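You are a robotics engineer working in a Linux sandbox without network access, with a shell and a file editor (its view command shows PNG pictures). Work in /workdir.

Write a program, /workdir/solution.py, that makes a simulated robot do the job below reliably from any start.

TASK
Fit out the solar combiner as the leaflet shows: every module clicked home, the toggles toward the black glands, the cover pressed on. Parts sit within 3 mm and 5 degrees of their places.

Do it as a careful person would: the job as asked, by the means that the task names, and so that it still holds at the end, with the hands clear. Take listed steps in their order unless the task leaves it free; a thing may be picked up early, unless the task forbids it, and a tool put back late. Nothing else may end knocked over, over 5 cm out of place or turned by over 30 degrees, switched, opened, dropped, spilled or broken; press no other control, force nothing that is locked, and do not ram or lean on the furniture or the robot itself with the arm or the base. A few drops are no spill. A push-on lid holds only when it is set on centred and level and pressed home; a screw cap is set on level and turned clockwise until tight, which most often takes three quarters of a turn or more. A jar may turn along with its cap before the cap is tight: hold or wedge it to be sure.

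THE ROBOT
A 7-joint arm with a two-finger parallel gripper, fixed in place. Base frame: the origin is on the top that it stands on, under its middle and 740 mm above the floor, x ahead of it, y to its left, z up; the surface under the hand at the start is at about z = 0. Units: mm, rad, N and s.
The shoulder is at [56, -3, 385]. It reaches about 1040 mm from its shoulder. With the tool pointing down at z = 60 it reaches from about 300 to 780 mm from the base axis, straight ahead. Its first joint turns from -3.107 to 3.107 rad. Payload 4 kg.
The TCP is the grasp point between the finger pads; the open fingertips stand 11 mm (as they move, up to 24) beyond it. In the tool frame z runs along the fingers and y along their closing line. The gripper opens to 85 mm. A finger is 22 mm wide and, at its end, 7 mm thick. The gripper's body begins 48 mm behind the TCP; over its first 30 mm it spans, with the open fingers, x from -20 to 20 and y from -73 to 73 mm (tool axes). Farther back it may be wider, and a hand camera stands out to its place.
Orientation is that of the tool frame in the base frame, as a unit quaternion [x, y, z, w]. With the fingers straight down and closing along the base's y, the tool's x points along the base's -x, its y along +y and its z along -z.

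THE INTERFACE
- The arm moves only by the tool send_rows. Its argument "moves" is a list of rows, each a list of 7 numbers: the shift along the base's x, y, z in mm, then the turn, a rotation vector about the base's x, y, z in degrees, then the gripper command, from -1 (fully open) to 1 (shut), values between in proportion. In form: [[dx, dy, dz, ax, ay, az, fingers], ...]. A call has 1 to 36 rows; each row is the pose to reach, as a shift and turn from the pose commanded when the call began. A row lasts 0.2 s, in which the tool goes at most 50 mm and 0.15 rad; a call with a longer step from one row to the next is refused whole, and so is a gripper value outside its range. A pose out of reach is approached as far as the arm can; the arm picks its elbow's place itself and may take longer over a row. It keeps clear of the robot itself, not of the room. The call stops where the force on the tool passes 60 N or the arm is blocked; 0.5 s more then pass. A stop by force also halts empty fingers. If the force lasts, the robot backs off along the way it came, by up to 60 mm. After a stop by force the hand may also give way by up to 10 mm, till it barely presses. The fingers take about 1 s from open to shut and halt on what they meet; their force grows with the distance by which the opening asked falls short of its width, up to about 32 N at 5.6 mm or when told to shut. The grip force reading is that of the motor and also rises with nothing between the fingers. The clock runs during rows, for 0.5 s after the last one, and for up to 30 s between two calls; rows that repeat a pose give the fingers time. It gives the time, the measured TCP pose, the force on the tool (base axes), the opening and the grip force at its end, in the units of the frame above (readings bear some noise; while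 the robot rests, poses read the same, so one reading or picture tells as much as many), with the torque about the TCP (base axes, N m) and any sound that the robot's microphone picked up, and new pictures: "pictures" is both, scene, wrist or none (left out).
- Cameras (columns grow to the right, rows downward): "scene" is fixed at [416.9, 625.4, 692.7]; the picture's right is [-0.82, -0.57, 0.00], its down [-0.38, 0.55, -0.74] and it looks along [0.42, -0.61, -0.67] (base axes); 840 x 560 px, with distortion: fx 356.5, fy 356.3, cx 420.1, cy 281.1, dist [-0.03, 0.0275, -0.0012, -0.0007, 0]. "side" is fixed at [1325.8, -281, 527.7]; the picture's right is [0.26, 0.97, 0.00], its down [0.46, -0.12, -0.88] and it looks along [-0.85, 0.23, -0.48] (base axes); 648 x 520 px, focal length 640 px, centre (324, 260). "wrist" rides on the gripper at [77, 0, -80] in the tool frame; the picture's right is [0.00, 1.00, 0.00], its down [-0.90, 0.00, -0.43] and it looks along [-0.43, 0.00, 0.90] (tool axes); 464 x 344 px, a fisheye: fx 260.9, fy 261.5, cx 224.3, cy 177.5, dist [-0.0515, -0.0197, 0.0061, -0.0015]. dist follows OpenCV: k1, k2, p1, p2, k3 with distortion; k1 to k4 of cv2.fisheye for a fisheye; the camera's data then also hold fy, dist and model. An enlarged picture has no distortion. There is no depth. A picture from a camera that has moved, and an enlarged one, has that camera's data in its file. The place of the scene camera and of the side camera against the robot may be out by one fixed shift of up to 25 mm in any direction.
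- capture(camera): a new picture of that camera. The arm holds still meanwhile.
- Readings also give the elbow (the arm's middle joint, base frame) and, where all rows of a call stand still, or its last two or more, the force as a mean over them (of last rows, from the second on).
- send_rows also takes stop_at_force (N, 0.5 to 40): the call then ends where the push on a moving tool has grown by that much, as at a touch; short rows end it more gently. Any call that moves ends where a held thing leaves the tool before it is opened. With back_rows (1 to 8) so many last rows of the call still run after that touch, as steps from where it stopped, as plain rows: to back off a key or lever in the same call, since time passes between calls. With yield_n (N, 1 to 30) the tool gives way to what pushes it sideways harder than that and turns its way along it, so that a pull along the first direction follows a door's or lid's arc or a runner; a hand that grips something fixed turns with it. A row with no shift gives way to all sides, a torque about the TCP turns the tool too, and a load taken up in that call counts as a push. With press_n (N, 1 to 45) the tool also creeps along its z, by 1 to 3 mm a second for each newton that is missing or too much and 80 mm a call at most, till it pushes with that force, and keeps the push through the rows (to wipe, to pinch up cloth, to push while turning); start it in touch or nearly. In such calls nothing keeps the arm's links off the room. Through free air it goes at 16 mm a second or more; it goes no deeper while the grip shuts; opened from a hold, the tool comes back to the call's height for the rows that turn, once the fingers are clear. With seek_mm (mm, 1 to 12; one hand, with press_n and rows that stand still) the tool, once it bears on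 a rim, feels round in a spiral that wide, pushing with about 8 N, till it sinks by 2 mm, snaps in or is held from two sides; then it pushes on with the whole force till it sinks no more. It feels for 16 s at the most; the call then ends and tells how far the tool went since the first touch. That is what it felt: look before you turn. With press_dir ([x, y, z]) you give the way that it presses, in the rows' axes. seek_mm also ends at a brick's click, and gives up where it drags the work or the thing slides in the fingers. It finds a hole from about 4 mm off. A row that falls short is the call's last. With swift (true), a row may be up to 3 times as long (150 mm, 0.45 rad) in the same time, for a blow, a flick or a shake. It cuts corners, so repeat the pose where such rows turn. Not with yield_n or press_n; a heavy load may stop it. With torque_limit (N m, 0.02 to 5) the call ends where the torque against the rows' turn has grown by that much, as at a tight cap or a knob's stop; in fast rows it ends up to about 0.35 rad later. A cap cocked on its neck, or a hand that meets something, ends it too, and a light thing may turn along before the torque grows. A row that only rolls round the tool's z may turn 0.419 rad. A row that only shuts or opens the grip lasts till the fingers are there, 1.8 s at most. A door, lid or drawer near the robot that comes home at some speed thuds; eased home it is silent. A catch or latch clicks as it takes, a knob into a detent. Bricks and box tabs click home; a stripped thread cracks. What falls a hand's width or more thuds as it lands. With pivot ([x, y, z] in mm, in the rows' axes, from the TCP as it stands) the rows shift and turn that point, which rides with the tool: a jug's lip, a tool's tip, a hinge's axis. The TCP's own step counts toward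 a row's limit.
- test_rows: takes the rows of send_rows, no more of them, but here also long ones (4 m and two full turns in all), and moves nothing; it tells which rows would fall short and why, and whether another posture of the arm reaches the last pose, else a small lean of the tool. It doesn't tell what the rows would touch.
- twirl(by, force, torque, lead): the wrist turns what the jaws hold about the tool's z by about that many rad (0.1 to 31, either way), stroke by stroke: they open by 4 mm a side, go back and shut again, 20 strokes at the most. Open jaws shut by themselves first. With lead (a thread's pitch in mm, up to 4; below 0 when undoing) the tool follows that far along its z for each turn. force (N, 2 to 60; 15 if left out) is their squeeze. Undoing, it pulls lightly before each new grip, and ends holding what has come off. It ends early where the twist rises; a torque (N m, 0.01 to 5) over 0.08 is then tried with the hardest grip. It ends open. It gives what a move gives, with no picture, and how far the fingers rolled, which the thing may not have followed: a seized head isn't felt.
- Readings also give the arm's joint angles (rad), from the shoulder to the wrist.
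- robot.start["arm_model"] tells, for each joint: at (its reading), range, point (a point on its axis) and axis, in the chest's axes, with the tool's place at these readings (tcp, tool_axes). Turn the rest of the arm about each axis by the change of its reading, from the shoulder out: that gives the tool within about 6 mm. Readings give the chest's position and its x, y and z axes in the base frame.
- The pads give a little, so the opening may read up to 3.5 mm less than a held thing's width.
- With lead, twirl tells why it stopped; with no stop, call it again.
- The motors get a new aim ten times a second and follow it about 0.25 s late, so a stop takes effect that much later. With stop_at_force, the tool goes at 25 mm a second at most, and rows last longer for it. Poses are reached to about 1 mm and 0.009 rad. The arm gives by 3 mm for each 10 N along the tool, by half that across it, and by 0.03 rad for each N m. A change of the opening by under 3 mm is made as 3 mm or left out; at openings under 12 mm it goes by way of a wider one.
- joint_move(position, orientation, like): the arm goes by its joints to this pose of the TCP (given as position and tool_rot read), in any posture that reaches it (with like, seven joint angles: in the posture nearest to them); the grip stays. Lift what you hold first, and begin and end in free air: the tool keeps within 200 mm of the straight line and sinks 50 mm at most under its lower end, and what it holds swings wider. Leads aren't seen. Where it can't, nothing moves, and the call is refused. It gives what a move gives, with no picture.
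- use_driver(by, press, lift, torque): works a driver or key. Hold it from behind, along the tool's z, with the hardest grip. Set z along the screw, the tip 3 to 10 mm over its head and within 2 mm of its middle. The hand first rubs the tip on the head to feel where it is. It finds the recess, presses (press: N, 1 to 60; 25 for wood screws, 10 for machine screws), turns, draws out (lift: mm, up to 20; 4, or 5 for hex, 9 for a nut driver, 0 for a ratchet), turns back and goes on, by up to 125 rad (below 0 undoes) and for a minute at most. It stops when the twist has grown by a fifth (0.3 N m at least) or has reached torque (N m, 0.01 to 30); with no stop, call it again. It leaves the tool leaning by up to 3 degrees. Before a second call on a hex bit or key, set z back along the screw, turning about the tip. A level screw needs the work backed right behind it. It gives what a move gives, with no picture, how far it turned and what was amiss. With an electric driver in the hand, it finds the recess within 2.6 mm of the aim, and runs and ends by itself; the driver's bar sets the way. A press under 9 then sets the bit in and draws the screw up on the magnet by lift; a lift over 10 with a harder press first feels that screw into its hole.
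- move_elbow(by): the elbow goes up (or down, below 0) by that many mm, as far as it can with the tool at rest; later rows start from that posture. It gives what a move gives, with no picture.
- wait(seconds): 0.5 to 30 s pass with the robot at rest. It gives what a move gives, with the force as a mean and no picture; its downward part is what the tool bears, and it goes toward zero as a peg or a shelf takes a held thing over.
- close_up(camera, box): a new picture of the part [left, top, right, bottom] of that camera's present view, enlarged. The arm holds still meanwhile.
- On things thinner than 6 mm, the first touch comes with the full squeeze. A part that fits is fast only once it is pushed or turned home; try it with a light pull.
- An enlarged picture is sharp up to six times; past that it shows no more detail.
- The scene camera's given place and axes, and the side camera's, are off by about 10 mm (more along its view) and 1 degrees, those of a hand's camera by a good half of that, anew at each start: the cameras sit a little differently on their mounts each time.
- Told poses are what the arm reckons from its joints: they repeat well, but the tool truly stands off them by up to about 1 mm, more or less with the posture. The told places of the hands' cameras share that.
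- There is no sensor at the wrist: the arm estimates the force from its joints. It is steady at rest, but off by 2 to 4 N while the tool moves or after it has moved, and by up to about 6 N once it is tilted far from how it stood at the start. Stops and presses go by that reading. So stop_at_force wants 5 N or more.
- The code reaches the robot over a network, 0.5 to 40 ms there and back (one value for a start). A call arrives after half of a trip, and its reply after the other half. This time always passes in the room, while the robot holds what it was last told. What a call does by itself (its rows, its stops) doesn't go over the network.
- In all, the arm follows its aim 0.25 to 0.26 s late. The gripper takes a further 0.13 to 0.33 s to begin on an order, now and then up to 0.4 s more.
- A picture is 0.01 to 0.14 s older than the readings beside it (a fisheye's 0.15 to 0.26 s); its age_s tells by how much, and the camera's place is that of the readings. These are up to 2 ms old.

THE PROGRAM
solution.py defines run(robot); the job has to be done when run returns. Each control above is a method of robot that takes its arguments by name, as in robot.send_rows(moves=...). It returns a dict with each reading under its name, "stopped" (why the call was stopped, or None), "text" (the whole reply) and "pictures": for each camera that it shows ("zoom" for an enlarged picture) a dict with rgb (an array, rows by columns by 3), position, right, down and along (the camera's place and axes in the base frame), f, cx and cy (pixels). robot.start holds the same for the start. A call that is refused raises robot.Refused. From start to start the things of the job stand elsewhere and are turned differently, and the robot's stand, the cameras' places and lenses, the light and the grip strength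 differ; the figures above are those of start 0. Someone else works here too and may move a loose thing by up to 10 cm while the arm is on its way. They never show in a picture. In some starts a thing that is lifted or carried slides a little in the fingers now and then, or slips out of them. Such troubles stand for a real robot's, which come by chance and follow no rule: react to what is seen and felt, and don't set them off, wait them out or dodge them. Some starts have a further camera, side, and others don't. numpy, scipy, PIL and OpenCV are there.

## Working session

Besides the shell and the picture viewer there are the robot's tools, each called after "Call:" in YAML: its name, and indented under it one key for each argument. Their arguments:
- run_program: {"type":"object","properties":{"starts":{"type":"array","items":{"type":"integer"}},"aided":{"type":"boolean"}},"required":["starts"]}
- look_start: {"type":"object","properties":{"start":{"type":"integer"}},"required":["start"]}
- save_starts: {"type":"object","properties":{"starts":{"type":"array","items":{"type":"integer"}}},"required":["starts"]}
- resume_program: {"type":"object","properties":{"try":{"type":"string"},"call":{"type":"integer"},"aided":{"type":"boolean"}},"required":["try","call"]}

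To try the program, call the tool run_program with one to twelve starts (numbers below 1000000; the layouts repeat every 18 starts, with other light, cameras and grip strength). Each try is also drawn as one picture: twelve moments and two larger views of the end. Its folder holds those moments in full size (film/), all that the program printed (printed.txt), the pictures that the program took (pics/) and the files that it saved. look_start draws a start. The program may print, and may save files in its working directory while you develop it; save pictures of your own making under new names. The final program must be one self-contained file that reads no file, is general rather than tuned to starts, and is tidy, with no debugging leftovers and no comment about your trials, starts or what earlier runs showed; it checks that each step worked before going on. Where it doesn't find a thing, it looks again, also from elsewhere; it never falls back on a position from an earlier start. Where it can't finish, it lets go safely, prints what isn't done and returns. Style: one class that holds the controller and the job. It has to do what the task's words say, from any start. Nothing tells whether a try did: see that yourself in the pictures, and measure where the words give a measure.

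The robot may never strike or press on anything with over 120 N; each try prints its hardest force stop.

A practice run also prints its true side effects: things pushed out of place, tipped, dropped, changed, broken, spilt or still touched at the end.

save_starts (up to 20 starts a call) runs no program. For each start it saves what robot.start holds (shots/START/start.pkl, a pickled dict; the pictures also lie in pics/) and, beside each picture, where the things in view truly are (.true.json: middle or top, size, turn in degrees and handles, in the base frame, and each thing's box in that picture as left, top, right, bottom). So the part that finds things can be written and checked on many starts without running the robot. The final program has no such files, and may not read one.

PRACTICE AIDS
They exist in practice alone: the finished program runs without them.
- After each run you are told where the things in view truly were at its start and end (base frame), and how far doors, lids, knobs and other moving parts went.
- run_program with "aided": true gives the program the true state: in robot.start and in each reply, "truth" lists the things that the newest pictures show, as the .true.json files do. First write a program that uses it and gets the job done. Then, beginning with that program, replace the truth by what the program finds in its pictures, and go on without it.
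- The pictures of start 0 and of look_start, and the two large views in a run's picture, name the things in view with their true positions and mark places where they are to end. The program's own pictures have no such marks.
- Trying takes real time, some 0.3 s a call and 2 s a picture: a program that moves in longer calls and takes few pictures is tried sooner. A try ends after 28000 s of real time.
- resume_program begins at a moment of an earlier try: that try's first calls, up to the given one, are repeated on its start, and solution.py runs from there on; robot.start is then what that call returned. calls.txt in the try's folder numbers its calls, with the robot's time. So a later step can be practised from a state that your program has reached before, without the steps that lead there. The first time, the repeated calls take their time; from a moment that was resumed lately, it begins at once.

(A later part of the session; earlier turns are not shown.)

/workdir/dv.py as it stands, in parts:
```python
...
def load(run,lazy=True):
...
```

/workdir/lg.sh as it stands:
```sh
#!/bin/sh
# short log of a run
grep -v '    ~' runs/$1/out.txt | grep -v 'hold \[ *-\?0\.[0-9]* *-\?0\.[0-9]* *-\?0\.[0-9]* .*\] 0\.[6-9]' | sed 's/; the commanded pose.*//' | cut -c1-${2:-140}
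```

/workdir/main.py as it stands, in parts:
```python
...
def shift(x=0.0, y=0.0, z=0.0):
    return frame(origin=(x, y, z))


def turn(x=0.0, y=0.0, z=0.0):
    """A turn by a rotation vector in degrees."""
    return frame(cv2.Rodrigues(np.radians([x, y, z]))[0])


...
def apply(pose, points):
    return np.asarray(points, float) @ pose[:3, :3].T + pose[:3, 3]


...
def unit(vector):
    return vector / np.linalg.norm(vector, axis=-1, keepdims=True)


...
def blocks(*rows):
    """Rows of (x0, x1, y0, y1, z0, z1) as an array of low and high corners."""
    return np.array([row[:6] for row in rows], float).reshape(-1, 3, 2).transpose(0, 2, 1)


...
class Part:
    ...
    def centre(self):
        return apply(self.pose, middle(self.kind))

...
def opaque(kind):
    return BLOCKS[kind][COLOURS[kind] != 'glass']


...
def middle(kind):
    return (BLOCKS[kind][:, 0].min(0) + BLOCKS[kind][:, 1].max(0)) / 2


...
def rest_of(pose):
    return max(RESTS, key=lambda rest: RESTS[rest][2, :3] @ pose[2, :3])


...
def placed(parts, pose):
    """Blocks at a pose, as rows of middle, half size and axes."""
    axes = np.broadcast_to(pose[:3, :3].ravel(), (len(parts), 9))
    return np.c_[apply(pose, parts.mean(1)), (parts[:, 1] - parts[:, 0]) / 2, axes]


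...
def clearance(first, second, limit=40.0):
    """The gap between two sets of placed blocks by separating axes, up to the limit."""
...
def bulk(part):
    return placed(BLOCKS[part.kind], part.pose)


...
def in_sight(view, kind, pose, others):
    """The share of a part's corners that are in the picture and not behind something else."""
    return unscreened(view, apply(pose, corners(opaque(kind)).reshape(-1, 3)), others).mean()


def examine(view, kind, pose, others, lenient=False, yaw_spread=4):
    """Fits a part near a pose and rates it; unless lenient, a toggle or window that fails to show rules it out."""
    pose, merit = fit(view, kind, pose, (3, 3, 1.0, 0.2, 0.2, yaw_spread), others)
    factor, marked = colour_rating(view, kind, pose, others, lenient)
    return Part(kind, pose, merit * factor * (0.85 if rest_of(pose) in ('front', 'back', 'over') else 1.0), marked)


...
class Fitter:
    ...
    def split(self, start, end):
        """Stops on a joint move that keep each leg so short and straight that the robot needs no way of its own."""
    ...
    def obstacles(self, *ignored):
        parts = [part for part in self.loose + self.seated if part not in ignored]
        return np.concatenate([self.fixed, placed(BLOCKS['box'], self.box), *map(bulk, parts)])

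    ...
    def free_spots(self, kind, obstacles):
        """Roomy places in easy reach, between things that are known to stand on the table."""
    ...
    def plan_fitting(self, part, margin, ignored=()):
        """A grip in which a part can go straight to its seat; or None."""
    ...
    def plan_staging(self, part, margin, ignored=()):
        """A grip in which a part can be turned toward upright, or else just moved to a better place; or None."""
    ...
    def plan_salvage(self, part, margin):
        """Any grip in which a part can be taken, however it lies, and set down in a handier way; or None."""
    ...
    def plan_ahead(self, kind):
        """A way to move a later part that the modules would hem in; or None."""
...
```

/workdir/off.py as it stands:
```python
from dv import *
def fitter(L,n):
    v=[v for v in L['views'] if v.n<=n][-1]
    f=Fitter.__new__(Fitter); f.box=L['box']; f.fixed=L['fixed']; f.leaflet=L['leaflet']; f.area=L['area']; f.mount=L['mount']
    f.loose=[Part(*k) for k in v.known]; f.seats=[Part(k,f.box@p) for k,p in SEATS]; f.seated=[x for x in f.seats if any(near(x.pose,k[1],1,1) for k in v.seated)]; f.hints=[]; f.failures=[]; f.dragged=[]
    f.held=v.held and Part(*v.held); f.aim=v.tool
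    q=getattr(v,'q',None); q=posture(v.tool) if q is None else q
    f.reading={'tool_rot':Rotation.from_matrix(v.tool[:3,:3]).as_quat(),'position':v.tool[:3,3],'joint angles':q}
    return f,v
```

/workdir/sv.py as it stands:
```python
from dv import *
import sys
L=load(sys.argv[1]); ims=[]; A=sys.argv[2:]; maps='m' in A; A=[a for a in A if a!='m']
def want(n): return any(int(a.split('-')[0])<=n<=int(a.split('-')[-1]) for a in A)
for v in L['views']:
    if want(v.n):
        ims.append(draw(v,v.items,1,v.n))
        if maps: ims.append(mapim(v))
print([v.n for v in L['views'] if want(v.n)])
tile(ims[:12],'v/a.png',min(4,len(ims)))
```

```bash
cd /workdir && ls runs | tail -20 && ./lg.sh 044_start107 170 | tail -150
```

```text
035_start57
035_start59
036_start56
037_start56
038_start56
039_start100
039_start101
039_start102
039_start103
039_start104
039_start37
040_start6
041_start6
042_start104
043_start104
044_start105
044_start106
044_start107
044_start108
044_start109
REFUSED joint_move it found no way there; nothing moved {'position': [195.99, 414.85, 257.2], 'like': [1.41, 0.34, 0.0, 2.07, 0.47, 0.51, 2.04], 'orientation': [-0.34, 0.
REFUSED joint_move it found no way there; nothing moved {'position': [195.99, 414.85, 257.2], 'like': [1.41, 0.34, 0.0, 2.07, 0.47, 0.51, 2.04], 'orientation': [-0.34, 0.
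[1766 2992s] study [ 232. -212.   20.] calls 35 [('end s:ov(217,472)0.76', (0), [262.0, -226.0, 16.0], 180, (0.8))]
[1770 3000s]   note - + cover:up(287,136)0.72
[1770 3000s] study [194. 108.  36.] calls 4 [('cover:up(287,136)0.72', (0), [193.0, 110.0, 38.0], 0, (2.3))]
[1770 3000s] inspect end s:ov(217,472)0.76
[1773 3004s]   note - end s:ov(216,471)0.79 + end s:up(216,471)0.98
[1773 3004s] PICK end s:up(216,471)0.98 w 45 tilt 0
[1783 3026s]   note - end s:up(216,469)0.59 + end s:ov(217,471)0.77
Trouble: the end stop is not where it was.
[1786 3031s] inspect end s:ov(217,471)0.77
[1789 3034s]   note - end s:ov(216,472)0.74 + end s:up(216,472)0.96
[1789 3034s] PICK end s:up(216,472)0.96 w 45 tilt 0
[1796 3043s]   note - end s:up(216,469)0.59 + end s:ov(217,471)0.74
Trouble: the end stop is not where it was.
[1799 3048s] inspect end s:ov(217,471)0.74
[1802 3051s]   note - end s:ov(216,471)0.72 + end s:up(216,471)0.92
[1802 3051s] PICK end s:up(216,471)0.92 w 45 tilt 0
[1819 3081s]   hold [-0.3  0.   0.3 -0.  -0.   0. ] 0.4 open 45.2
[1819 3081s] push_home
[1822 3084s]   hold [ 2.1 -0.4 -5.3  0.   0.8 -0. ] 0.58 open 45.2
Trouble: the end stop has moved in the fingers.
[1827 3089s]   hold [0. 0. 0. 0. 0. 0.] 0.57 open 45.2
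[1827 3089s] put_down upright
[1830 3092s]   hold [0. 0. 0. 0. 0. 0.] 0.58 open 45.2
[1834 3098s]   hold [0. 0. 0. 0. 0. 0.] 0.58 open 45.2
[1840 3109s] PICK end s:up(370,460)0.57 w 45 tilt 0
[1850 3127s]   note - end s:up(368,456)0.58 + end s:ov(370,457)0.78
Trouble: the end stop is not where it was.
[1853 3132s] inspect end s:ov(370,457)0.78
[1856 3135s]   note - end s:ov(369,458)0.75 + end s:up(369,457)0.99
[1856 3135s] PICK end s:up(369,457)0.99 w 45 tilt 0
[1863 3144s]   note - end s:up(367,456)0.54 + end s:ov(369,457)0.78
Trouble: the end stop is not where it was.
[1866 3149s] inspect end s:ov(369,457)0.78
[1869 3152s]   note - end s:ov(369,458)0.76 + end s:up(369,458)0.98
[1869 3152s] PICK end s:up(369,458)0.98 w 45 tilt 0
[1879 3170s]   note - end s:up(370,459)0.56 + end s:ov(369,458)0.74
Trouble: the end stop is not where it was.
[1882 3174s] inspect end s:ov(369,458)0.74
[1885 3177s]   note - end s:ov(369,458)0.73 + end s:up(369,458)0.94
[1885 3177s] PICK end s:up(369,458)0.94 w 45 tilt 0
[1899 3198s]   hold [ 2.3 -0.3 -5.4  0.   1.   0. ] 0.74 open 44.9
[1899 3198s] push_home
Trouble: the end stop has moved in the fingers.
[1907 3205s] put_down upright
[1910 3208s]   hold [ 0.1 -0.1 -2.6  0.   0.   0.1] 0.76 open 44.9
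[1920 3226s] PICK end s:up(161,459)0.60 w 45 tilt 0
[1937 3255s]   hold [-2.6  0.2 -4.  -0.1 -0.2 -0. ] 0.73 open 44.9
[1937 3255s] push_home
   HEARD joint_move thud
Trouble: the arm did not get there (the held thing left the tool
[1944 3263s]   note - + end s:up(352,327)0.97
[1944 3263s] study [118. -67.  20.] calls 3 [('end s:up(352,327)0.97', (0), [127.0, -81.0, 16.0], 0, (1.1))]
[1944 3263s] inspect end s:up(352,327)0.97
[1947 3266s] PICK end s:up(352,327)0.99 w 45 tilt 0
[1961 3287s]   hold [-0.2  0.  -1.8 -0.   0.  -0. ] 0.56 open 44.9
[1961 3287s] push_home
[1964 3289s]   hold [0. 0. 0. 0. 0. 0.] 0.59 open 44.9
[1967 3294s]   hold [0. 0. 0. 0. 0. 0.] 0.57 open 44.9
[1987 3319s]   seat e0.69/1.6/1.1 calls 0 [([-0.1, 1.6, 5.2], 180)]
[1987 3319s] SEATED end stop
[1987 3319s] inspect cover:up(287,136)0.72
[1994 3329s] AUDIT b0.95/0.2/0.1* b0.93/0.4/0.0* b0.95/0.4/0.1* b0.92/0.5/0.1* i0.89/0.6/0.1* s0.78/0.2/0.1 c1.04/1.3/0.3* c1.01/0.7/1.1* e0.62/2.6/2.0 calls 4 [([-0.1, 1
[1994 3329s] PICK cover:up(286,137)0.82 w 14 tilt 0
[2006 3349s]    stop stopped in row 4: the held thing left the tool
Trouble: the hand did not get through (stopped in row 4: the held thing left the tool
[2012 3355s]   note - + cover:up(298,136)0.88
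[2012 3355s] study [192. 108.  20.] calls 3 [('cover:up(298,136)0.88', (0), [181.0, 109.0, 38.0], 0, (4.0))]
[2012 3355s] inspect cover:up(298,136)0.88
[2018 3364s] AUDIT b0.92/0.0/0.2* b0.88/0.8/0.3* b0.95/0.3/0.0* b0.95/0.3/0.0* i0.88/0.5/0.1* s0.76/0.2/0.1 c1.11/1.1/0.4* c0.98/0.6/0.9* e0.61/2.5/2.3 calls 3 [([-0.1, 1
[2018 3364s] PICK cover:up(298,136)0.84 w 14 tilt 0
[2032 3385s]   hold [ 0.1 -0.2  0.2  0.  -0.1 -0. ] 0.42 open 13.9
[2035 3394s] DROP cover descent 42
Trouble: forced.
[2044 3404s]   UNSEEN clear cover [480.0, 241.0, 68.0] box [-1.  5. 68.] tilt 2 [28.0, 109.0]
[2072 3461s] study [ 0.  0. 20.] calls 31 []
[2127 3567s] study [54. 92. 20.] calls 31 []
[2158 3639s] study [118.  -4.  20.] calls 31 [('cover:up(480,242)0.77', (1), [-0.0, 4.0, 67.0], 3, (1.7))]
[2158 3639s] PICK cover:up(480,242)0.77 w 14 tilt 3
[2165 3663s]   note - cover:up(480,242)0.77 +
Trouble: the cover is not where it was.
[2201 3732s] study [-0.  4. 67.] calls 33 [('cover:up(485,242)0.68', (1), [-6.0, 4.0, 66.0], 3, (5.7))]
[2201 3732s] PICK cover:up(485,242)0.68 w 14 tilt 3
[2208 3759s]   note - cover:up(485,242)0.68 +
Trouble: the cover is not where it was.
[2244 3827s] study [-6.  4. 66.] calls 33 [('cover:up(479,242)0.82', (1), [1.0, 4.0, 66.0], 3, (2.4))]
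[2244 3827s] PICK cover:up(479,242)0.82 w 14 tilt 3
[2251 3850s]   note - cover:up(479,243)0.54 +
Trouble: the cover is not where it was.
[2285 3912s] study [ 1.  3. 66.] calls 31 [('cover:up(479,242)0.81', (1), [-0.0, 4.0, 66.0], 3, (2.6))]
[2285 3912s] PICK cover:up(479,242)0.81 w 14 tilt 3
[2292 3933s]   note - cover:up(479,242)0.49 +
Trouble: the cover is not where it was.
[2326 3996s] study [ 0.  3. 65.] calls 31 [('cover:up(486,242)0.70', (1), [-7.0, 4.0, 65.0], 3, (6.7))]
[2326 3996s] PICK cover:up(486,242)0.70 w 14 tilt 3
[2333 4020s]   note - cover:up(486,242)0.70 +
Trouble: the cover is not where it was.
[2369 4089s] study [-7.  4. 65.] calls 33 [('cover:up(482,241)0.81', (1), [-2.0, 4.0, 67.0], 4, (2.2))]
[2369 4089s] PICK cover:up(482,241)0.81 w 14 tilt 2
[2376 4115s]   note - cover:up(482,241)0.81 +
Trouble: the cover is not where it was.
[2412 4182s] study [-2.  4. 66.] calls 33 []
[2425 4215s] DETOUR 2.1 1.3 [0.44, 0.76, -0.03, 0.99, -0.16, 1.34, 1.32] [0.66, 0.5, 0.0, 1.47, -0.18, 1.22, 1.85] 0.03 False
[2467 4289s] study [74. 91. 20.] calls 31 []
[2498 4351s] study [118.  -4.  20.] calls 31 [('cover:up(480,242)0.77', (1), [-0.0, 4.0, 66.0], 3, (1.9))]
[2498 4351s] PICK cover:up(480,242)0.77 w 14 tilt 3
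[2502 4365s]   note - cover:up(480,242)0.77 +
Trouble: the cover is not where it was.
[2536 4426s] study [-0.  4. 66.] calls 31 [('cover:up(479,240)0.80', (1), [1.0, 5.0, 66.0], 1, (2.4))]
[2536 4426s] PICK cover:up(479,240)0.80 w 14 tilt 0
[2540 4444s]   note - cover:up(479,240)0.80 +
Trouble: the cover is not where it was.
[2576 4511s] study [ 0.  6. 66.] calls 33 [('cover:up(479,240)0.80', (1), [-0.0, 6.0, 66.0], 1, (2.2))]
[2576 4511s] PICK cover:up(479,240)0.80 w 14 tilt 1
[2580 4527s]   note - cover:up(479,240)0.80 +
Trouble: the cover is not where it was.
[2616 4595s] study [-0.  6. 66.] calls 33 []
[2671 4698s] study [80. 92. 20.] calls 31 [('cover:up(479,242)0.78', (1), [0.0, 4.0, 67.0], 2, (1.7))]
[2671 4698s] PICK cover:up(479,242)0.78 w 14 tilt 2
[2675 4711s]   note - cover:up(479,242)0.78 +
Trouble: the cover is not where it was.
[2711 4778s] study [ 0.  4. 67.] calls 33 [('cover:up(476,242)0.68', (1), [3.0, 4.0, 66.0], 3, (4.4))]
[2711 4778s] PICK cover:up(476,242)0.68 w 14 tilt 3
[2718 4800s]   note - cover:up(476,242)0.68 +
Trouble: the cover is not where it was.
[2752 4861s] study [ 3.  4. 66.] calls 31 [('cover:up(476,242)0.70', (1), [4.0, 4.0, 66.0], 3, (5.0))]
[2752 4861s] PICK cover:up(476,242)0.70 w 14 tilt 12
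[2772 4906s]   hold [-0.3  0.   0.3 -0.   0.   0. ] 0.55 open 13.9
[2772 4906s] put_down upright
[2775 4910s]   hold [0. 0. 0. 0. 0. 0.] 0.59 open 13.9
[2779 4916s]   hold [0. 0. 0. 0. 0. 0.] 0.49 open 13.9
[2789 4934s] AUDIT b0.95/0.1/0.1* b0.87/0.6/0.3* b0.92/0.3/0.2* b0.97/0.4/0.0* i0.93/0.4/0.1* s0.79/0.2/0.1 c1.03/1.0/1.3* c0.99/0.7/1.0* e0.61/2.5/1.9 calls 4 [([-0.1, 1
[2789 4934s] PICK cover:up(170,409)0.82 w 14 tilt 0
[2803 4958s]   hold [-0.   0.2  0.3 -0.   0.  -0. ] 0.49 open 13.9
[2803 4958s] push_home
[2806 4962s]   hold [-0.   0.1 -7.6 -0.1 -0.  -0. ] 0.5 open 13.9
Trouble: the cover has moved in the fingers.
[2811 4966s]   hold [0. 0. 0. 0. 0. 0.] 0.53 open 13.9
[2811 4966s] put_down upright
[2819 4979s]    stop stopped in row 10: the force on the tool changed by as much as was asked
[2828 4994s] AUDIT b0.95/0.1/0.1* b0.96/0.3/0.2* b0.95/0.4/0.4* b0.94/0.5/0.1* i0.90/0.6/0.1* s0.77/0.3/0.1 c1.04/1.4/0.2* c0.96/0.7/1.0* e0.57/2.8/2.6 calls 4 [([-0.1, 1
[2828 4994s] PICK cover:up(170,410)0.83 w 14 tilt 0
[2843 5020s]   hold [-0.1  0.2  0.2 -0.   0.  -0. ] 0.47 open 13.9
[2843 5020s] push_home
[2846 5024s]   hold [0. 0. 0. 0. 0. 0.] 0.49 open 13.9
[2849 5030s]   hold [0. 0. 0. 0. 0. 0.] 0.57 open 13.9
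[2864 5050s]   seat c0.85/1.3/0.2 calls 0 [([-0.6, 0.7, 1.3], 0)]
[2864 5050s] SEATED cover
All parts have clicked home and the cover is on.
```

```bash
cd /workdir && python3 sv.py 044_start107 1770-1786
```

```text
[1770, 1773, 1780, 1783]
```

View /workdir/v/a.png

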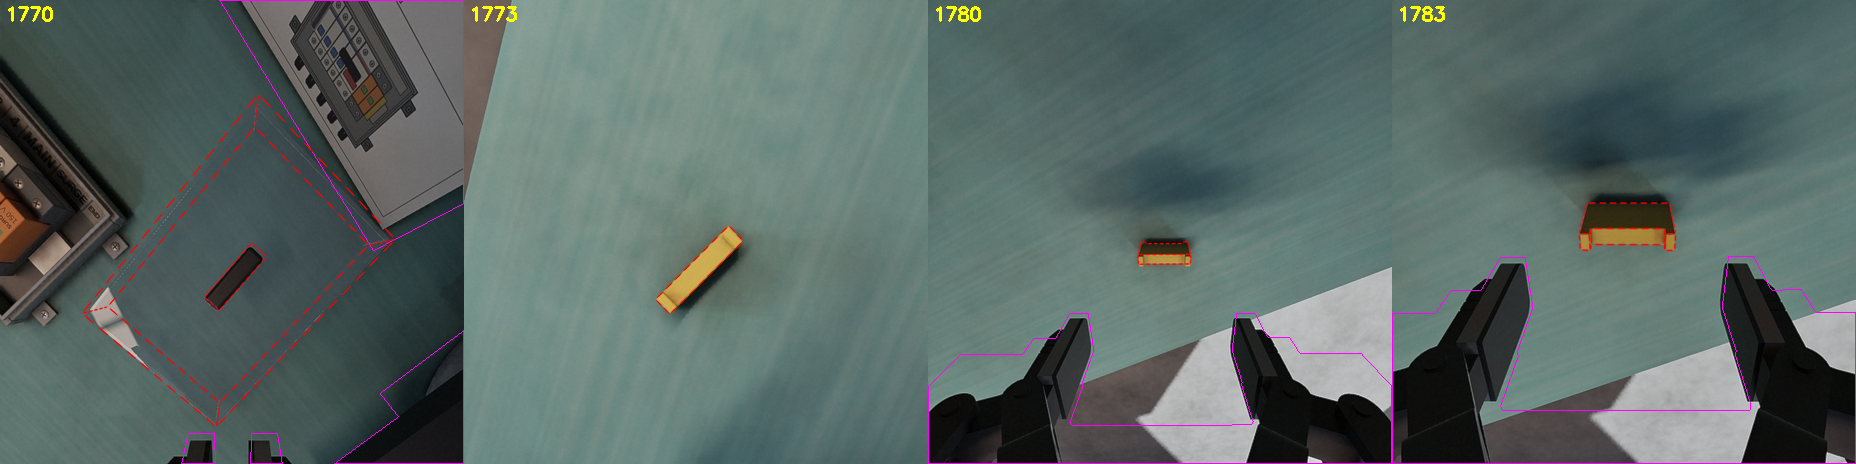

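```bash
cd /workdir && ./lg.sh 044_start105 170 | grep -v hold | tail -75
```

```text
[581 994s]    stop stopped in row 10: the force on the tool changed by as much as was asked
[586 1002s] PICK cover:up(512,481)0.57 w 14 tilt 0
[600 1023s] put_down upright
[608 1033s]    stop stopped in row 10: the force on the tool changed by as much as was asked
[613 1042s] PICK cover:up(511,479)0.54 w 14 tilt 0
[627 1063s] put_down upright
[635 1073s]    stop stopped in row 10: the force on the tool changed by as much as was asked
[640 1082s] PICK cover:up(511,480)0.57 w 14 tilt 0
[654 1102s] put_down upright
[662 1113s]    stop stopped in row 9: the force on the tool changed by as much as was asked
[667 1122s] PICK cover:up(511,480)0.54 w 14 tilt 0
[681 1142s] put_down upright
[689 1152s]    stop stopped in row 10: the force on the tool changed by as much as was asked
[694 1161s] PICK cover:up(510,480)0.54 w 14 tilt 0
[708 1181s] put_down upright
[716 1192s]    stop stopped in row 10: the force on the tool changed by as much as was asked
[721 1201s] PICK cover:up(511,479)0.55 w 14 tilt 0
[735 1221s] put_down upright
[743 1231s]    stop stopped in row 9: the force on the tool changed by as much as was asked
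[748 1240s] PICK cover:up(511,479)0.52 w 14 tilt 0
[762 1260s] put_down upright
[770 1271s]    stop stopped in row 10: the force on the tool changed by as much as was asked
[775 1280s] PICK cover:up(512,480)0.53 w 14 tilt 0
[789 1300s] put_down upright
[797 1310s]    stop stopped in row 9: the force on the tool changed by as much as was asked
[802 1319s] PICK cover:up(511,480)0.52 w 14 tilt 0
[816 1340s] put_down upright
[824 1350s]    stop stopped in row 10: the force on the tool changed by as much as was asked
[829 1359s] PICK cover:up(512,481)0.54 w 14 tilt 0
[843 1379s] put_down upright
[851 1390s]    stop stopped in row 10: the force on the tool changed by as much as was asked
[856 1399s] PICK cover:up(511,480)0.51 w 14 tilt 0
[870 1419s] put_down upright
[878 1430s]    stop stopped in row 9: the force on the tool changed by as much as was asked
[883 1439s] PICK cover:up(511,480)0.58 w 14 tilt 0
[897 1459s] put_down upright
[905 1469s]    stop stopped in row 10: the force on the tool changed by as much as was asked
[910 1478s] PICK cover:up(512,480)0.57 w 14 tilt 0
[924 1498s] put_down upright
[937 1518s] PICK cover:up(511,480)0.56 w 14 tilt 0
[951 1538s] put_down upright
[959 1549s]    stop stopped in row 10: the force on the tool changed by as much as was asked
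[964 1558s] PICK cover:up(512,480)0.55 w 14 tilt 0
[976 1576s]    stop stopped in row 2: the held thing left the tool
Trouble: the hand did not get through (stopped in row 2: the held thing left the tool
[982 1582s]   note - + cover:up(493,487)0.64
[982 1582s] study [-221. -134.   22.] calls 3 [('cover:up(493,487)0.64', (0), [-212.0, -153.0, 40.0], 0, (2.6))]
[982 1582s] inspect cover:up(493,487)0.64
[985 1587s] PICK cover:up(493,488)0.69 w 14 tilt 0
[999 1610s] put_down upright
[1007 1624s]    stop stopped in row 10: the force on the tool changed by as much as was asked
[1012 1633s] PICK cover:up(576,459)0.58 w 14 tilt 0
[1026 1657s] put_down upright
[1039 1677s] PICK cover:up(578,458)0.63 w 14 tilt 0
[1053 1702s] put_down upright
[1066 1722s] PICK cover:up(579,458)0.64 w 14 tilt 0
[1080 1747s] put_down upright
[1088 1758s]    stop stopped in row 10: the force on the tool changed by as much as was asked
[1093 1767s] PICK cover:up(575,460)0.52 w 14 tilt 0
[1107 1793s] put_down upright
[1119 1809s]   note - cover:up(574,459)0.51 + cover:up(579,458)0.67
[1120 1813s] inspect cover:up(579,458)0.67
[1123 1816s] PICK cover:up(578,458)0.64 w 14 tilt 0
[1137 1844s] put_down upright
[1145 1855s]    stop stopped in row 10: the force on the tool changed by as much as was asked
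[1150 1864s] PICK cover:up(574,458)0.60 w 14 tilt 0
[1164 1884s] put_down upright
[1177 1904s] PICK cover:up(578,459)0.60 w 14 tilt 0
[1191 1929s] put_down upright
[1199 1940s]    stop stopped in row 10: the force on the tool changed by as much as was asked
[1204 1949s] PICK cover:up(575,460)0.54 w 14 tilt 0
[1218 1970s] put_down upright
[1231 1990s] PICK cover:up(577,458)0.60 w 14 tilt 0
[1245 2014s] put_down upright
Not fitted: isolator, surge base, cartridge, cartridge, end stop, cover.
```

```bash
cd /workdir && ./lg.sh 044_start105 170 | grep -v hold | head -75; cat > t60.py <<'E'
from off import *
L=load('044_start105'); f,v=fitter(L,725)
print([(p.kind,rest_of(p.pose),p.centre.round(),p.astray) for p in f.loose],len(f.seated), f.area)
iso=[p for p in f.loose if p.kind=='isolator'][0]; cov=[p for p in f.loose if p.kind=='cover'][0]
for m in (3,1):
  for ig in ((),(cov,)):
    print(m,len(ig),f.plan_fitting(iso,m,ig) is not None,f.plan_staging(iso,m,ig) is not None)
  print('salv',f.plan_salvage(iso,m) is not None,'ahead',f.plan_ahead('isolator'))
print(apply(inv(f.box),iso.centre),apply(inv(f.box),cov.centre),clearance(bulk(iso),bulk(cov),200))
print([(np.round(s),round(clearance(placed(blocks((-1, 1, -1, 1, 0, 80)), shift(*s)), f.obstacles(cov), 300))) for s in f.free_spots('cover',f.obstacles(cov))])
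E
python3 t60.py
```

```text
[44 69s]   note - + isola:le(621,604)0.93* break:up(464,431)0.84* break:up(509,506)0.97* break:up(593,417)0.88* break:up(545,381)0.85*
[47 79s]   note - + surge:le(716,320)0.70
[50 85s]   note - + cartr:le(547,117)0.81
[53 93s]   note - + cartr:le(258,266)0.96 end s:le(315,165)0.92
[59 101s]   note - + cover:up(323,-25)0.83
[59 101s] PICK break:up(464,430)0.92* w 45 tilt 0
[78 137s] DROP breaker descent 92
Trouble: forced.
[87 146s]   UNSEEN string breaker [492.0, 273.0, 43.0] box [-60.  -2.  45.] tilt 0 [7.0, 78.0]
[115 190s] study [-63.   0.  22.] calls 31 [('break:up(494,273)0.80*', (1), [-62.0, -0.0, 42.0], 0, (3.8))]
[115 190s] PICK break:up(494,273)0.80* w 45 tilt 0
[132 241s] put_down upright
[145 261s] PICK break:up(383,409)0.90* w 45 tilt 0
[162 290s] push_home
[182 317s]   seat b0.88/0.2/0.2* calls 0 [([1.1, -1.9, 2.6], 0)]
[182 317s] SEATED breaker
[182 317s] PICK break:up(509,505)0.86* w 45 tilt 0
[199 346s] push_home
Trouble: the breaker has moved in the fingers.
[207 355s] put_down upright
[220 375s] PICK break:up(545,379)0.88* w 45 tilt 0
[235 402s] push_home
[255 429s]   seat b1.00/0.5/0.1* calls 0 [([0.1, -1.8, 2.6], 0)]
[255 429s] SEATED breaker
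[255 429s] PICK break:up(593,415)1.04* w 45 tilt 0
[269 454s] push_home
[289 482s]   seat b1.00/0.2/0.2* calls 0 [([0.5, -1.7, 2.6], 0)]
[289 482s] SEATED breaker
[289 482s] PICK break:up(425,451)0.88* w 45 tilt 0
[304 505s] DROP breaker travel [ 57. -40.]
Trouble: forced.
[313 514s]   note - + break:ri(357,127)0.68*
[313 514s]   UNSEEN string breaker [356.0, 131.0, 21.0] box [136.   3.  23.] tilt 90 [0.0, 43.0]
[313 514s] study [ 48. -38.  22.] calls 3 [('break:ri(357,127)0.68*', (0), [138.0, 7.0, 11.0], 90, (12.6))]
[313 514s] inspect cover:up(323,-25)0.83
[316 520s]   note - break:ri(357,128)0.50* +
[319 531s]   note - + break:ri(359,129)0.63*
[319 531s] study [138.   6.  11.] calls 3 [('break:ri(359,129)0.63*', (0), [136.0, 6.0, 11.0], 90, (12.6))]
[319 531s] PICK cover:up(323,-26)0.67 w 14 tilt 0
[323 539s]   note - break:ri(357,130)0.52* +
[333 565s] put_down upright
[351 596s]   note - + break:ri(359,129)0.64*
[351 596s] study [137.   5.  11.] calls 4 [('break:ri(359,129)0.64*', (0), [136.0, 6.0, 11.0], 90, (12.4))]
[351 596s] inspect break:ri(359,129)0.64*
[354 600s] PICK break:ri(358,129)0.56* w 44 tilt 0
[361 619s]   note - break:ri(358,129)0.56* +
Trouble: the breaker is not where it was.
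[367 631s]   note - + break:ri(358,130)0.61*
[367 631s] study [136.   7.  11.] calls 3 [('break:ri(358,130)0.61*', (0), [136.0, 5.0, 11.0], 90, (12.3))]
[367 631s] inspect break:ri(358,130)0.61*
[370 636s] PICK break:ri(358,129)0.60* w 44 tilt 0
[377 650s]   note - break:ri(359,126)0.46* +
Trouble: the breaker is not where it was.
[383 660s]   note - + break:ri(357,130)0.62*
[383 660s] study [138.   8.  11.] calls 3 [('break:ri(357,130)0.62*', (0), [136.0, 5.0, 11.0], 90, (12.2))]
[383 660s] inspect break:ri(357,130)0.62*
[386 665s] PICK break:ri(358,129)0.61* w 44 tilt 0
[403 697s] put_down right
[412 713s]    stop stopped in row 9: the force on the tool changed by as much as was asked
[417 722s] PICK break:ri(338,365)1.02* w 45 tilt 45
[431 753s]    stop stopped in row 2: the held thing left the tool
Trouble: the hand did not get through (stopped in row 2: the held thing left the tool
[437 760s]   note - + break:ri(347,356)1.03*
[437 760s] study [ -16. -176.   22.] calls 3 [('break:ri(347,356)1.03*', (0), [-16.0, -163.0, 11.0], 90, (2.9))]
[437 760s] PICK break:ri(347,356)1.03* w 45 tilt 45
[451 788s] put_down upright
[468 820s] PICK break:up(404,-35)0.95* w 45 tilt 0
[482 844s] push_home
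[502 872s]   seat b0.88/0.6/0.1* calls 0 [([0.8, -1.6, 2.6], 0)]
[502 872s] SEATED breaker
[502 872s] PICK cover:up(512,481)0.55 w 14 tilt 0
[519 903s] put_down upright
[532 922s] PICK cover:up(512,482)0.55 w 14 tilt 0
[546 943s] put_down upright
[554 953s]    stop stopped in row 9: the force on the tool changed by as much as was asked
[('isolator', 'left', array([620., 602.,  18.]), np.False_), ('cartridge', 'left', array([545., 114.,   7.]), np.False_), ('cartridge', 'left', array([256., 265.,   6.]), np.False_), ('end stop', 'left', array([316., 165.,   3.]), np.False_), ('surge base', 'left', array([713., 320.,  16.]), np.False_), ('cover', 'upright', array([511., 479.,  38.]), np.False_)] 4 [[-428.89 -195.66]
 [ 374.24  177.83]]
3 0 False False
3 1 False True
salv False ahead None
1 0 False True
1 1 False True
salv False ahead None
[-383.   -145.09   19.96] [-218.81 -135.     40.65] 27.45034612861419
[(array([510., 480.]), 124), (array([574., 459.]), 110), (array([468., 438.]), 89), (array([595., 395.]), 92), (array([531., 417.]), 74), (array([425., 396.]), 53), (array([403.,  35.]), 75), (array([383., 353.]), 50), (array([616., 331.]), 56), (array([340., 311.]), 50)]
```

```bash
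cd /workdir && cat > t61.py <<'E'
from off import *
import sys
rows=[]
for run in sys.argv[1:]:
    L=load(run)
    for v in L['views']:
        T=[t for t in (v.truth or []) if 'end stop' in t['name'] or 'end' in t['name'].split()]
        ks=[k for k in v.items if k[0]=='end stop']
        if not T or not ks or v.held: continue
        t=T[0]; pose=ks[0][1]
        c=apply(pose,middle('end stop'))
        if np.linalg.norm(c-t['centre'])>5 or c[2]>20: continue
        if t['tilt'] not in (0,180) and abs(t['tilt']-90)>2: continue
        others=[(BLOCKS['box'],L['box'])]+[(opaque(k[0]),k[1]) for k in v.items if k[0]!='end stop']
        if in_sight(v,'end stop',pose,others)<0.85: continue
        C=shift(*middle('end stop')); tw=pose@C@turn(x=180)@inv(C)
        if t['tilt'] in (0,180) and (pose[2,2]>0)!=(t['tilt']==0): pose,tw=tw,pose
        a=examine(v,'end stop',pose,others); b=examine(v,'end stop',tw,others)
        pen=lambda p: 0.85 if rest_of(p.pose) in ('front','back','over') else 1
        e=apply(inv(pose),v.pose[:3,3])-middle('end stop')
        print(run,v.n,rest_of(pose)[:2],'d',round(np.linalg.norm(e)),'face',round(abs(unit(e)[0]),2),'true',round(a.merit/pen(a),2),'twin',round(b.merit/pen(b),2))
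        v.maps=None
E
python3 t61.py 044_start107 044_start108 039_start100 039_start101 039_start102 039_start103 > t61.txt; grep -c . t61.txt; grep -v -e ' le ' -e ' ri ' t61.txt | sort -k7 -n | awk '{print $1,$2,$3,$5,$7,$9,$11}' | cut -c10- | column -c 200; grep -e ' le ' -e ' ri ' t61.txt | awk '{print $5,$7,$9,$11}' | column -c 200
```

```text
178bash: column: command not found
bash: column: command not found
```

```bash
cd /workdir && grep -v -e ' le ' -e ' ri ' t61.txt | sort -k7 -n | awk '{printf "%s %s %s d%s f%s %s/%s | ", substr($1,10),$2,$3,$5,$7,$9,$11; if (NR%4==0) print ""}'; echo; grep -e ' le ' -e ' ri ' t61.txt | awk '{printf "d%s %s/%s | ", $5,$9,$11; if (NR%8==0) print ""}'
```

```text
108 1342 up d328 f0.0 0.91/0.58 | 107 1773 ov d280 f0.01 0.92/0.98 | 107 1789 ov d280 f0.01 0.88/0.97 | 107 1944 ov d343 f0.01 0.93/0.97 | 
107 1947 ov d280 f0.01 0.91/0.99 | 108 1345 up d265 f0.01 0.89/0.59 | 107 1734 ov d345 f0.02 0.86/0.89 | 107 1802 ov d280 f0.02 0.86/0.93 | 
108 1517 ov d223 f0.09 0.65/0.61 | 107 1756 ov d361 f0.1 0.89/0.83 | 107 1740 ov d328 f0.14 0.87/0.8 | 107 1760 ov d359 f0.21 0.91/0.78 | 
107 1743 ov d328 f0.22 0.91/0.79 | 108 1512 ov d175 f0.24 0.84/0.72 | 103 623 up d227 f0.29 0.92/0.6 | 107 1809 ov d240 f0.3 0.89/0.83 | 
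108 1520 ov d154 f0.34 0.75/0.5 | 100 616 up d248 f0.35 0.86/0.63 | 101 841 up d244 f0.35 0.92/0.6 | 103 661 up d232 f0.35 0.91/0.6 | 
107 1927 ov d246 f0.35 0.9/0.8 | 108 1328 up d230 f0.35 0.81/0.45 | 108 1349 up d230 f0.35 0.95/0.6 | 102 640 up d228 f0.36 0.94/0.65 | 
107 1638 up d246 f0.36 0.92/0.59 | 107 1780 ov d246 f0.36 0.89/0.77 | 107 1793 ov d246 f0.36 0.89/0.76 | 107 1951 ov d245 f0.36 0.78/0.64 | 
108 1577 up d230 f0.36 0.88/0.5 | 107 1753 ov d354 f0.37 0.92/0.76 | 103 656 up d165 f0.39 0.87/0.61 | 103 626 up d166 f0.4 0.8/0.57 | 
107 1812 ov d181 f0.41 0.86/0.62 | 108 1568 up d158 f0.41 0.85/0.48 | 107 1919 ov d183 f0.42 0.86/0.63 | 107 1737 ov d336 f0.43 0.84/0.66 | 
107 1766 ov d352 f0.45 0.89/0.62 | 100 619 up d189 f0.46 0.88/0.48 | 101 844 up d184 f0.46 0.94/0.53 | 103 664 up d172 f0.47 0.9/0.56 | 
107 1749 ov d337 f0.47 0.86/0.67 | 107 1930 ov d188 f0.47 0.89/0.64 | 107 1954 ov d187 f0.47 0.92/0.65 | 108 1331 up d171 f0.47 0.96/0.43 | 
108 1352 up d170 f0.47 0.89/0.46 | 108 1580 up d170 f0.47 0.86/0.51 | 102 643 up d169 f0.48 0.93/0.53 | 107 1641 up d188 f0.48 0.93/0.55 | 
107 1783 ov d188 f0.49 0.91/0.59 | 107 1796 ov d188 f0.49 0.87/0.59 | 100 611 up d181 f0.96 0.8/0.57 | 102 634 up d161 f0.96 0.92/0.45 | 
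103 617 up d166 f0.96 0.8/0.57 | 107 1630 up d179 f0.96 0.89/0.47 | 101 835 up d180 f0.97 0.85/0.58 | 108 1321 up d162 f0.97 0.78/0.42 | 

d452 0.8/0.64 | d271 0.79/0.55 | d328 0.83/0.64 | d319 0.86/0.67 | d399 0.81/0.6 | d319 0.88/0.63 | d328 0.91/0.53 | d385 0.74/0.53 | 
d427 0.89/0.61 | d367 0.93/0.7 | d326 0.87/0.62 | d352 0.94/0.55 | d397 0.86/0.66 | d431 0.92/0.68 | d442 0.89/0.64 | d316 0.76/0.68 | 
d332 0.84/0.45 | d298 0.81/0.54 | d338 0.95/0.8 | d298 0.82/0.58 | d566 0.95/0.72 | d280 0.94/0.77 | d251 0.95/0.8 | d179 0.75/0.54 | 
d465 0.8/0.67 | d517 0.68/0.5 | d471 0.71/0.57 | d514 0.68/0.52 | d495 0.73/0.53 | d406 0.73/0.57 | d445 0.77/0.62 | d485 0.71/0.51 | 
d469 0.72/0.48 | d368 0.7/0.58 | d218 0.92/0.75 | d416 0.73/0.74 | d443 0.75/0.63 | d489 0.78/0.55 | d476 0.72/0.52 | d359 0.73/0.53 | 
d265 0.96/0.76 | d214 0.75/0.61 | d155 0.89/0.72 | d155 0.86/0.73 | d235 0.95/0.74 | d163 0.74/0.6 | d347 0.76/0.59 | d265 0.95/0.76 | 
d183 0.79/0.53 | d159 0.79/0.51 | d435 0.9/0.75 | d486 0.88/0.77 | d222 0.87/0.72 | d282 0.96/0.74 | d233 0.83/0.67 | d173 0.89/0.7 | 
d173 0.9/0.72 | d252 0.96/0.79 | d181 0.89/0.75 | d530 0.84/0.53 | d465 0.74/0.6 | d440 0.79/0.68 | d369 0.94/0.72 | d282 0.93/0.79 | 
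d284 0.88/0.73 | d304 0.77/0.61 | d286 0.74/0.67 | d278 0.94/0.78 | d233 0.87/0.76 | d170 0.88/0.7 | d355 0.96/0.84 | d279 0.94/0.74 | 
d232 0.82/0.68 | d172 0.91/0.64 | d171 0.93/0.66 | d248 0.96/0.79 | d177 0.75/0.57 | d356 0.91/0.77 | d278 0.95/0.81 | d248 0.95/0.76 | 
d176 0.91/0.81 | d356 0.9/0.59 | d279 0.96/0.75 | d229 0.8/0.64 | d169 0.93/0.72 | d168 0.9/0.7 | d247 0.96/0.81 | d177 0.91/0.74 | 
d463 0.91/0.77 | d408 0.91/0.71 | d526 0.65/0.56 | d511 0.65/0.49 | d279 0.79/0.63 | d525 0.65/0.5 | d513 0.92/0.71 | d261 0.85/0.5 | 
d213 0.8/0.61 | d153 0.9/0.55 | d152 0.89/0.74 | d233 0.94/0.76 | d161 0.88/0.74 | d453 0.81/0.67 | d474 0.68/0.48 | d442 0.71/0.6 | 
d423 0.84/0.72 | d435 0.82/0.7 | d425 0.85/0.68 | d489 0.67/0.52 | d409 0.85/0.75 | d389 0.79/0.65 | d441 0.74/0.64 | d433 0.79/0.63 | 
d520 0.73/0.6 | d432 0.81/0.58 | d377 0.76/0.65 | d259 0.76/0.68 | d206 0.92/0.71 | d311 0.79/0.61 | d264 0.77/0.65 | d267 0.95/0.75 | 
d237 0.96/0.8 | d165 0.87/0.69 | 
```

```bash
cd /workdir && sed -e "s/'end stop' in t\['name'\] or 'end' in t\['name'\].split()/'base' in t['name']/" -e "s/'end stop'/'surge base'/g" -e 's/c\[2\]>20/c[2]>24/' t61.py > t62.py && python3 t62.py 044_start106 044_start107 044_start108 044_start109 039_start100 039_start101 039_start102 039_start103 039_start104 035_start57 035_start59 > t62.txt; grep -v -e ' le ' -e ' ri ' t62.txt | sort -k7 -n | awk '{printf "%s %s %s d%s f%s %s/%s | ", substr($1,10),$2,$3,$5,$7,$9,$11; if (NR%4==0) print ""}'; grep -h 'PICK surge\|inspect surge' runs/0[34]*/out.txt | sed 's/.*surge:\(..\).*/\1/' | sort | uniq -c
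```

```text
101 406 up d279 f0.0 0.85/0.53 | 59 724 up d328 f0.01 0.81/0.45 | 101 403 up d336 f0.01 0.72/0.66 | 107 1135 ov d282 f0.01 0.85/0.43 | 
59 727 up d270 f0.02 0.82/0.44 | 107 1141 ov d230 f0.08 0.9/0.59 | 107 1132 ov d369 f0.19 0.88/0.56 | 57 587 up d157 f0.3 0.89/0.6 | 
106 892 up d216 f0.32 0.81/0.58 | 106 983 up d217 f0.32 0.78/0.46 | 100 388 up d230 f0.34 0.79/0.64 | 101 390 up d226 f0.34 0.74/0.58 | 
101 410 up d226 f0.34 0.74/0.55 | 103 423 up d214 f0.34 0.61/0.4 | 107 1144 ov d158 f0.34 0.89/0.49 | 108 876 up d213 f0.34 0.68/0.55 | 
102 371 up d210 f0.35 0.81/0.54 | 104 376 up d228 f0.35 0.67/0.48 | 108 792 up d213 f0.35 0.57/0.41 | 109 678 up d209 f0.35 0.74/0.48 | 
109 767 up d208 f0.35 0.79/0.56 | 59 648 up d219 f0.36 0.75/0.48 | 59 731 up d219 f0.36 0.77/0.43 | 107 1209 up d229 f0.36 0.7/0.4 | 
107 909 up d229 f0.36 0.78/0.5 | 57 593 up d223 f0.37 0.85/0.6 | 57 663 up d223 f0.37 0.75/0.58 | 106 895 up d157 f0.44 0.82/0.52 | 
106 986 up d157 f0.45 0.81/0.52 | 100 391 up d171 f0.46 0.82/0.54 | 101 393 up d168 f0.46 0.82/0.55 | 101 413 up d167 f0.46 0.84/0.58 | 
103 426 up d155 f0.47 0.73/0.46 | 104 379 up d169 f0.47 0.73/0.47 | 106 975 up d152 f0.47 0.86/0.59 | 57 658 up d172 f0.48 0.84/0.5 | 
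107 1212 up d170 f0.48 0.72/0.42 | 107 912 up d170 f0.48 0.81/0.48 | 108 795 up d153 f0.48 0.69/0.42 | 108 879 up d154 f0.48 0.81/0.49 | 
59 651 up d160 f0.49 0.8/0.47 | 59 734 up d160 f0.49 0.82/0.5 | 102 374 up d151 f0.49 0.79/0.51 | 109 681 up d150 f0.49 0.77/0.56 | 
109 770 up d150 f0.49 0.81/0.53 | 57 596 up d165 f0.5 0.84/0.54 | 57 666 up d165 f0.5 0.82/0.49 | 108 868 up d146 f0.51 0.77/0.45 | 
109 762 up d140 f0.53 0.8/0.53 | 106 883 up d147 f0.95 0.92/0.56 | 100 382 up d175 f0.96 0.92/0.5 | 101 384 up d158 f0.96 0.9/0.5 | 
103 417 up d146 f0.96 0.83/0.53 | 104 370 up d160 f0.96 0.87/0.56 | 108 783 up d144 f0.96 0.77/0.49 | 59 642 up d150 f0.97 0.91/0.54 | 
102 365 up d141 f0.97 0.8/0.53 | 107 1200 up d161 f0.97 0.81/0.48 | 107 902 up d161 f0.97 0.84/0.48 | 109 671 up d141 f0.97 0.89/0.5 | 
      4 fr
     87 le
      2 ov
      3 ri
     46 up
```

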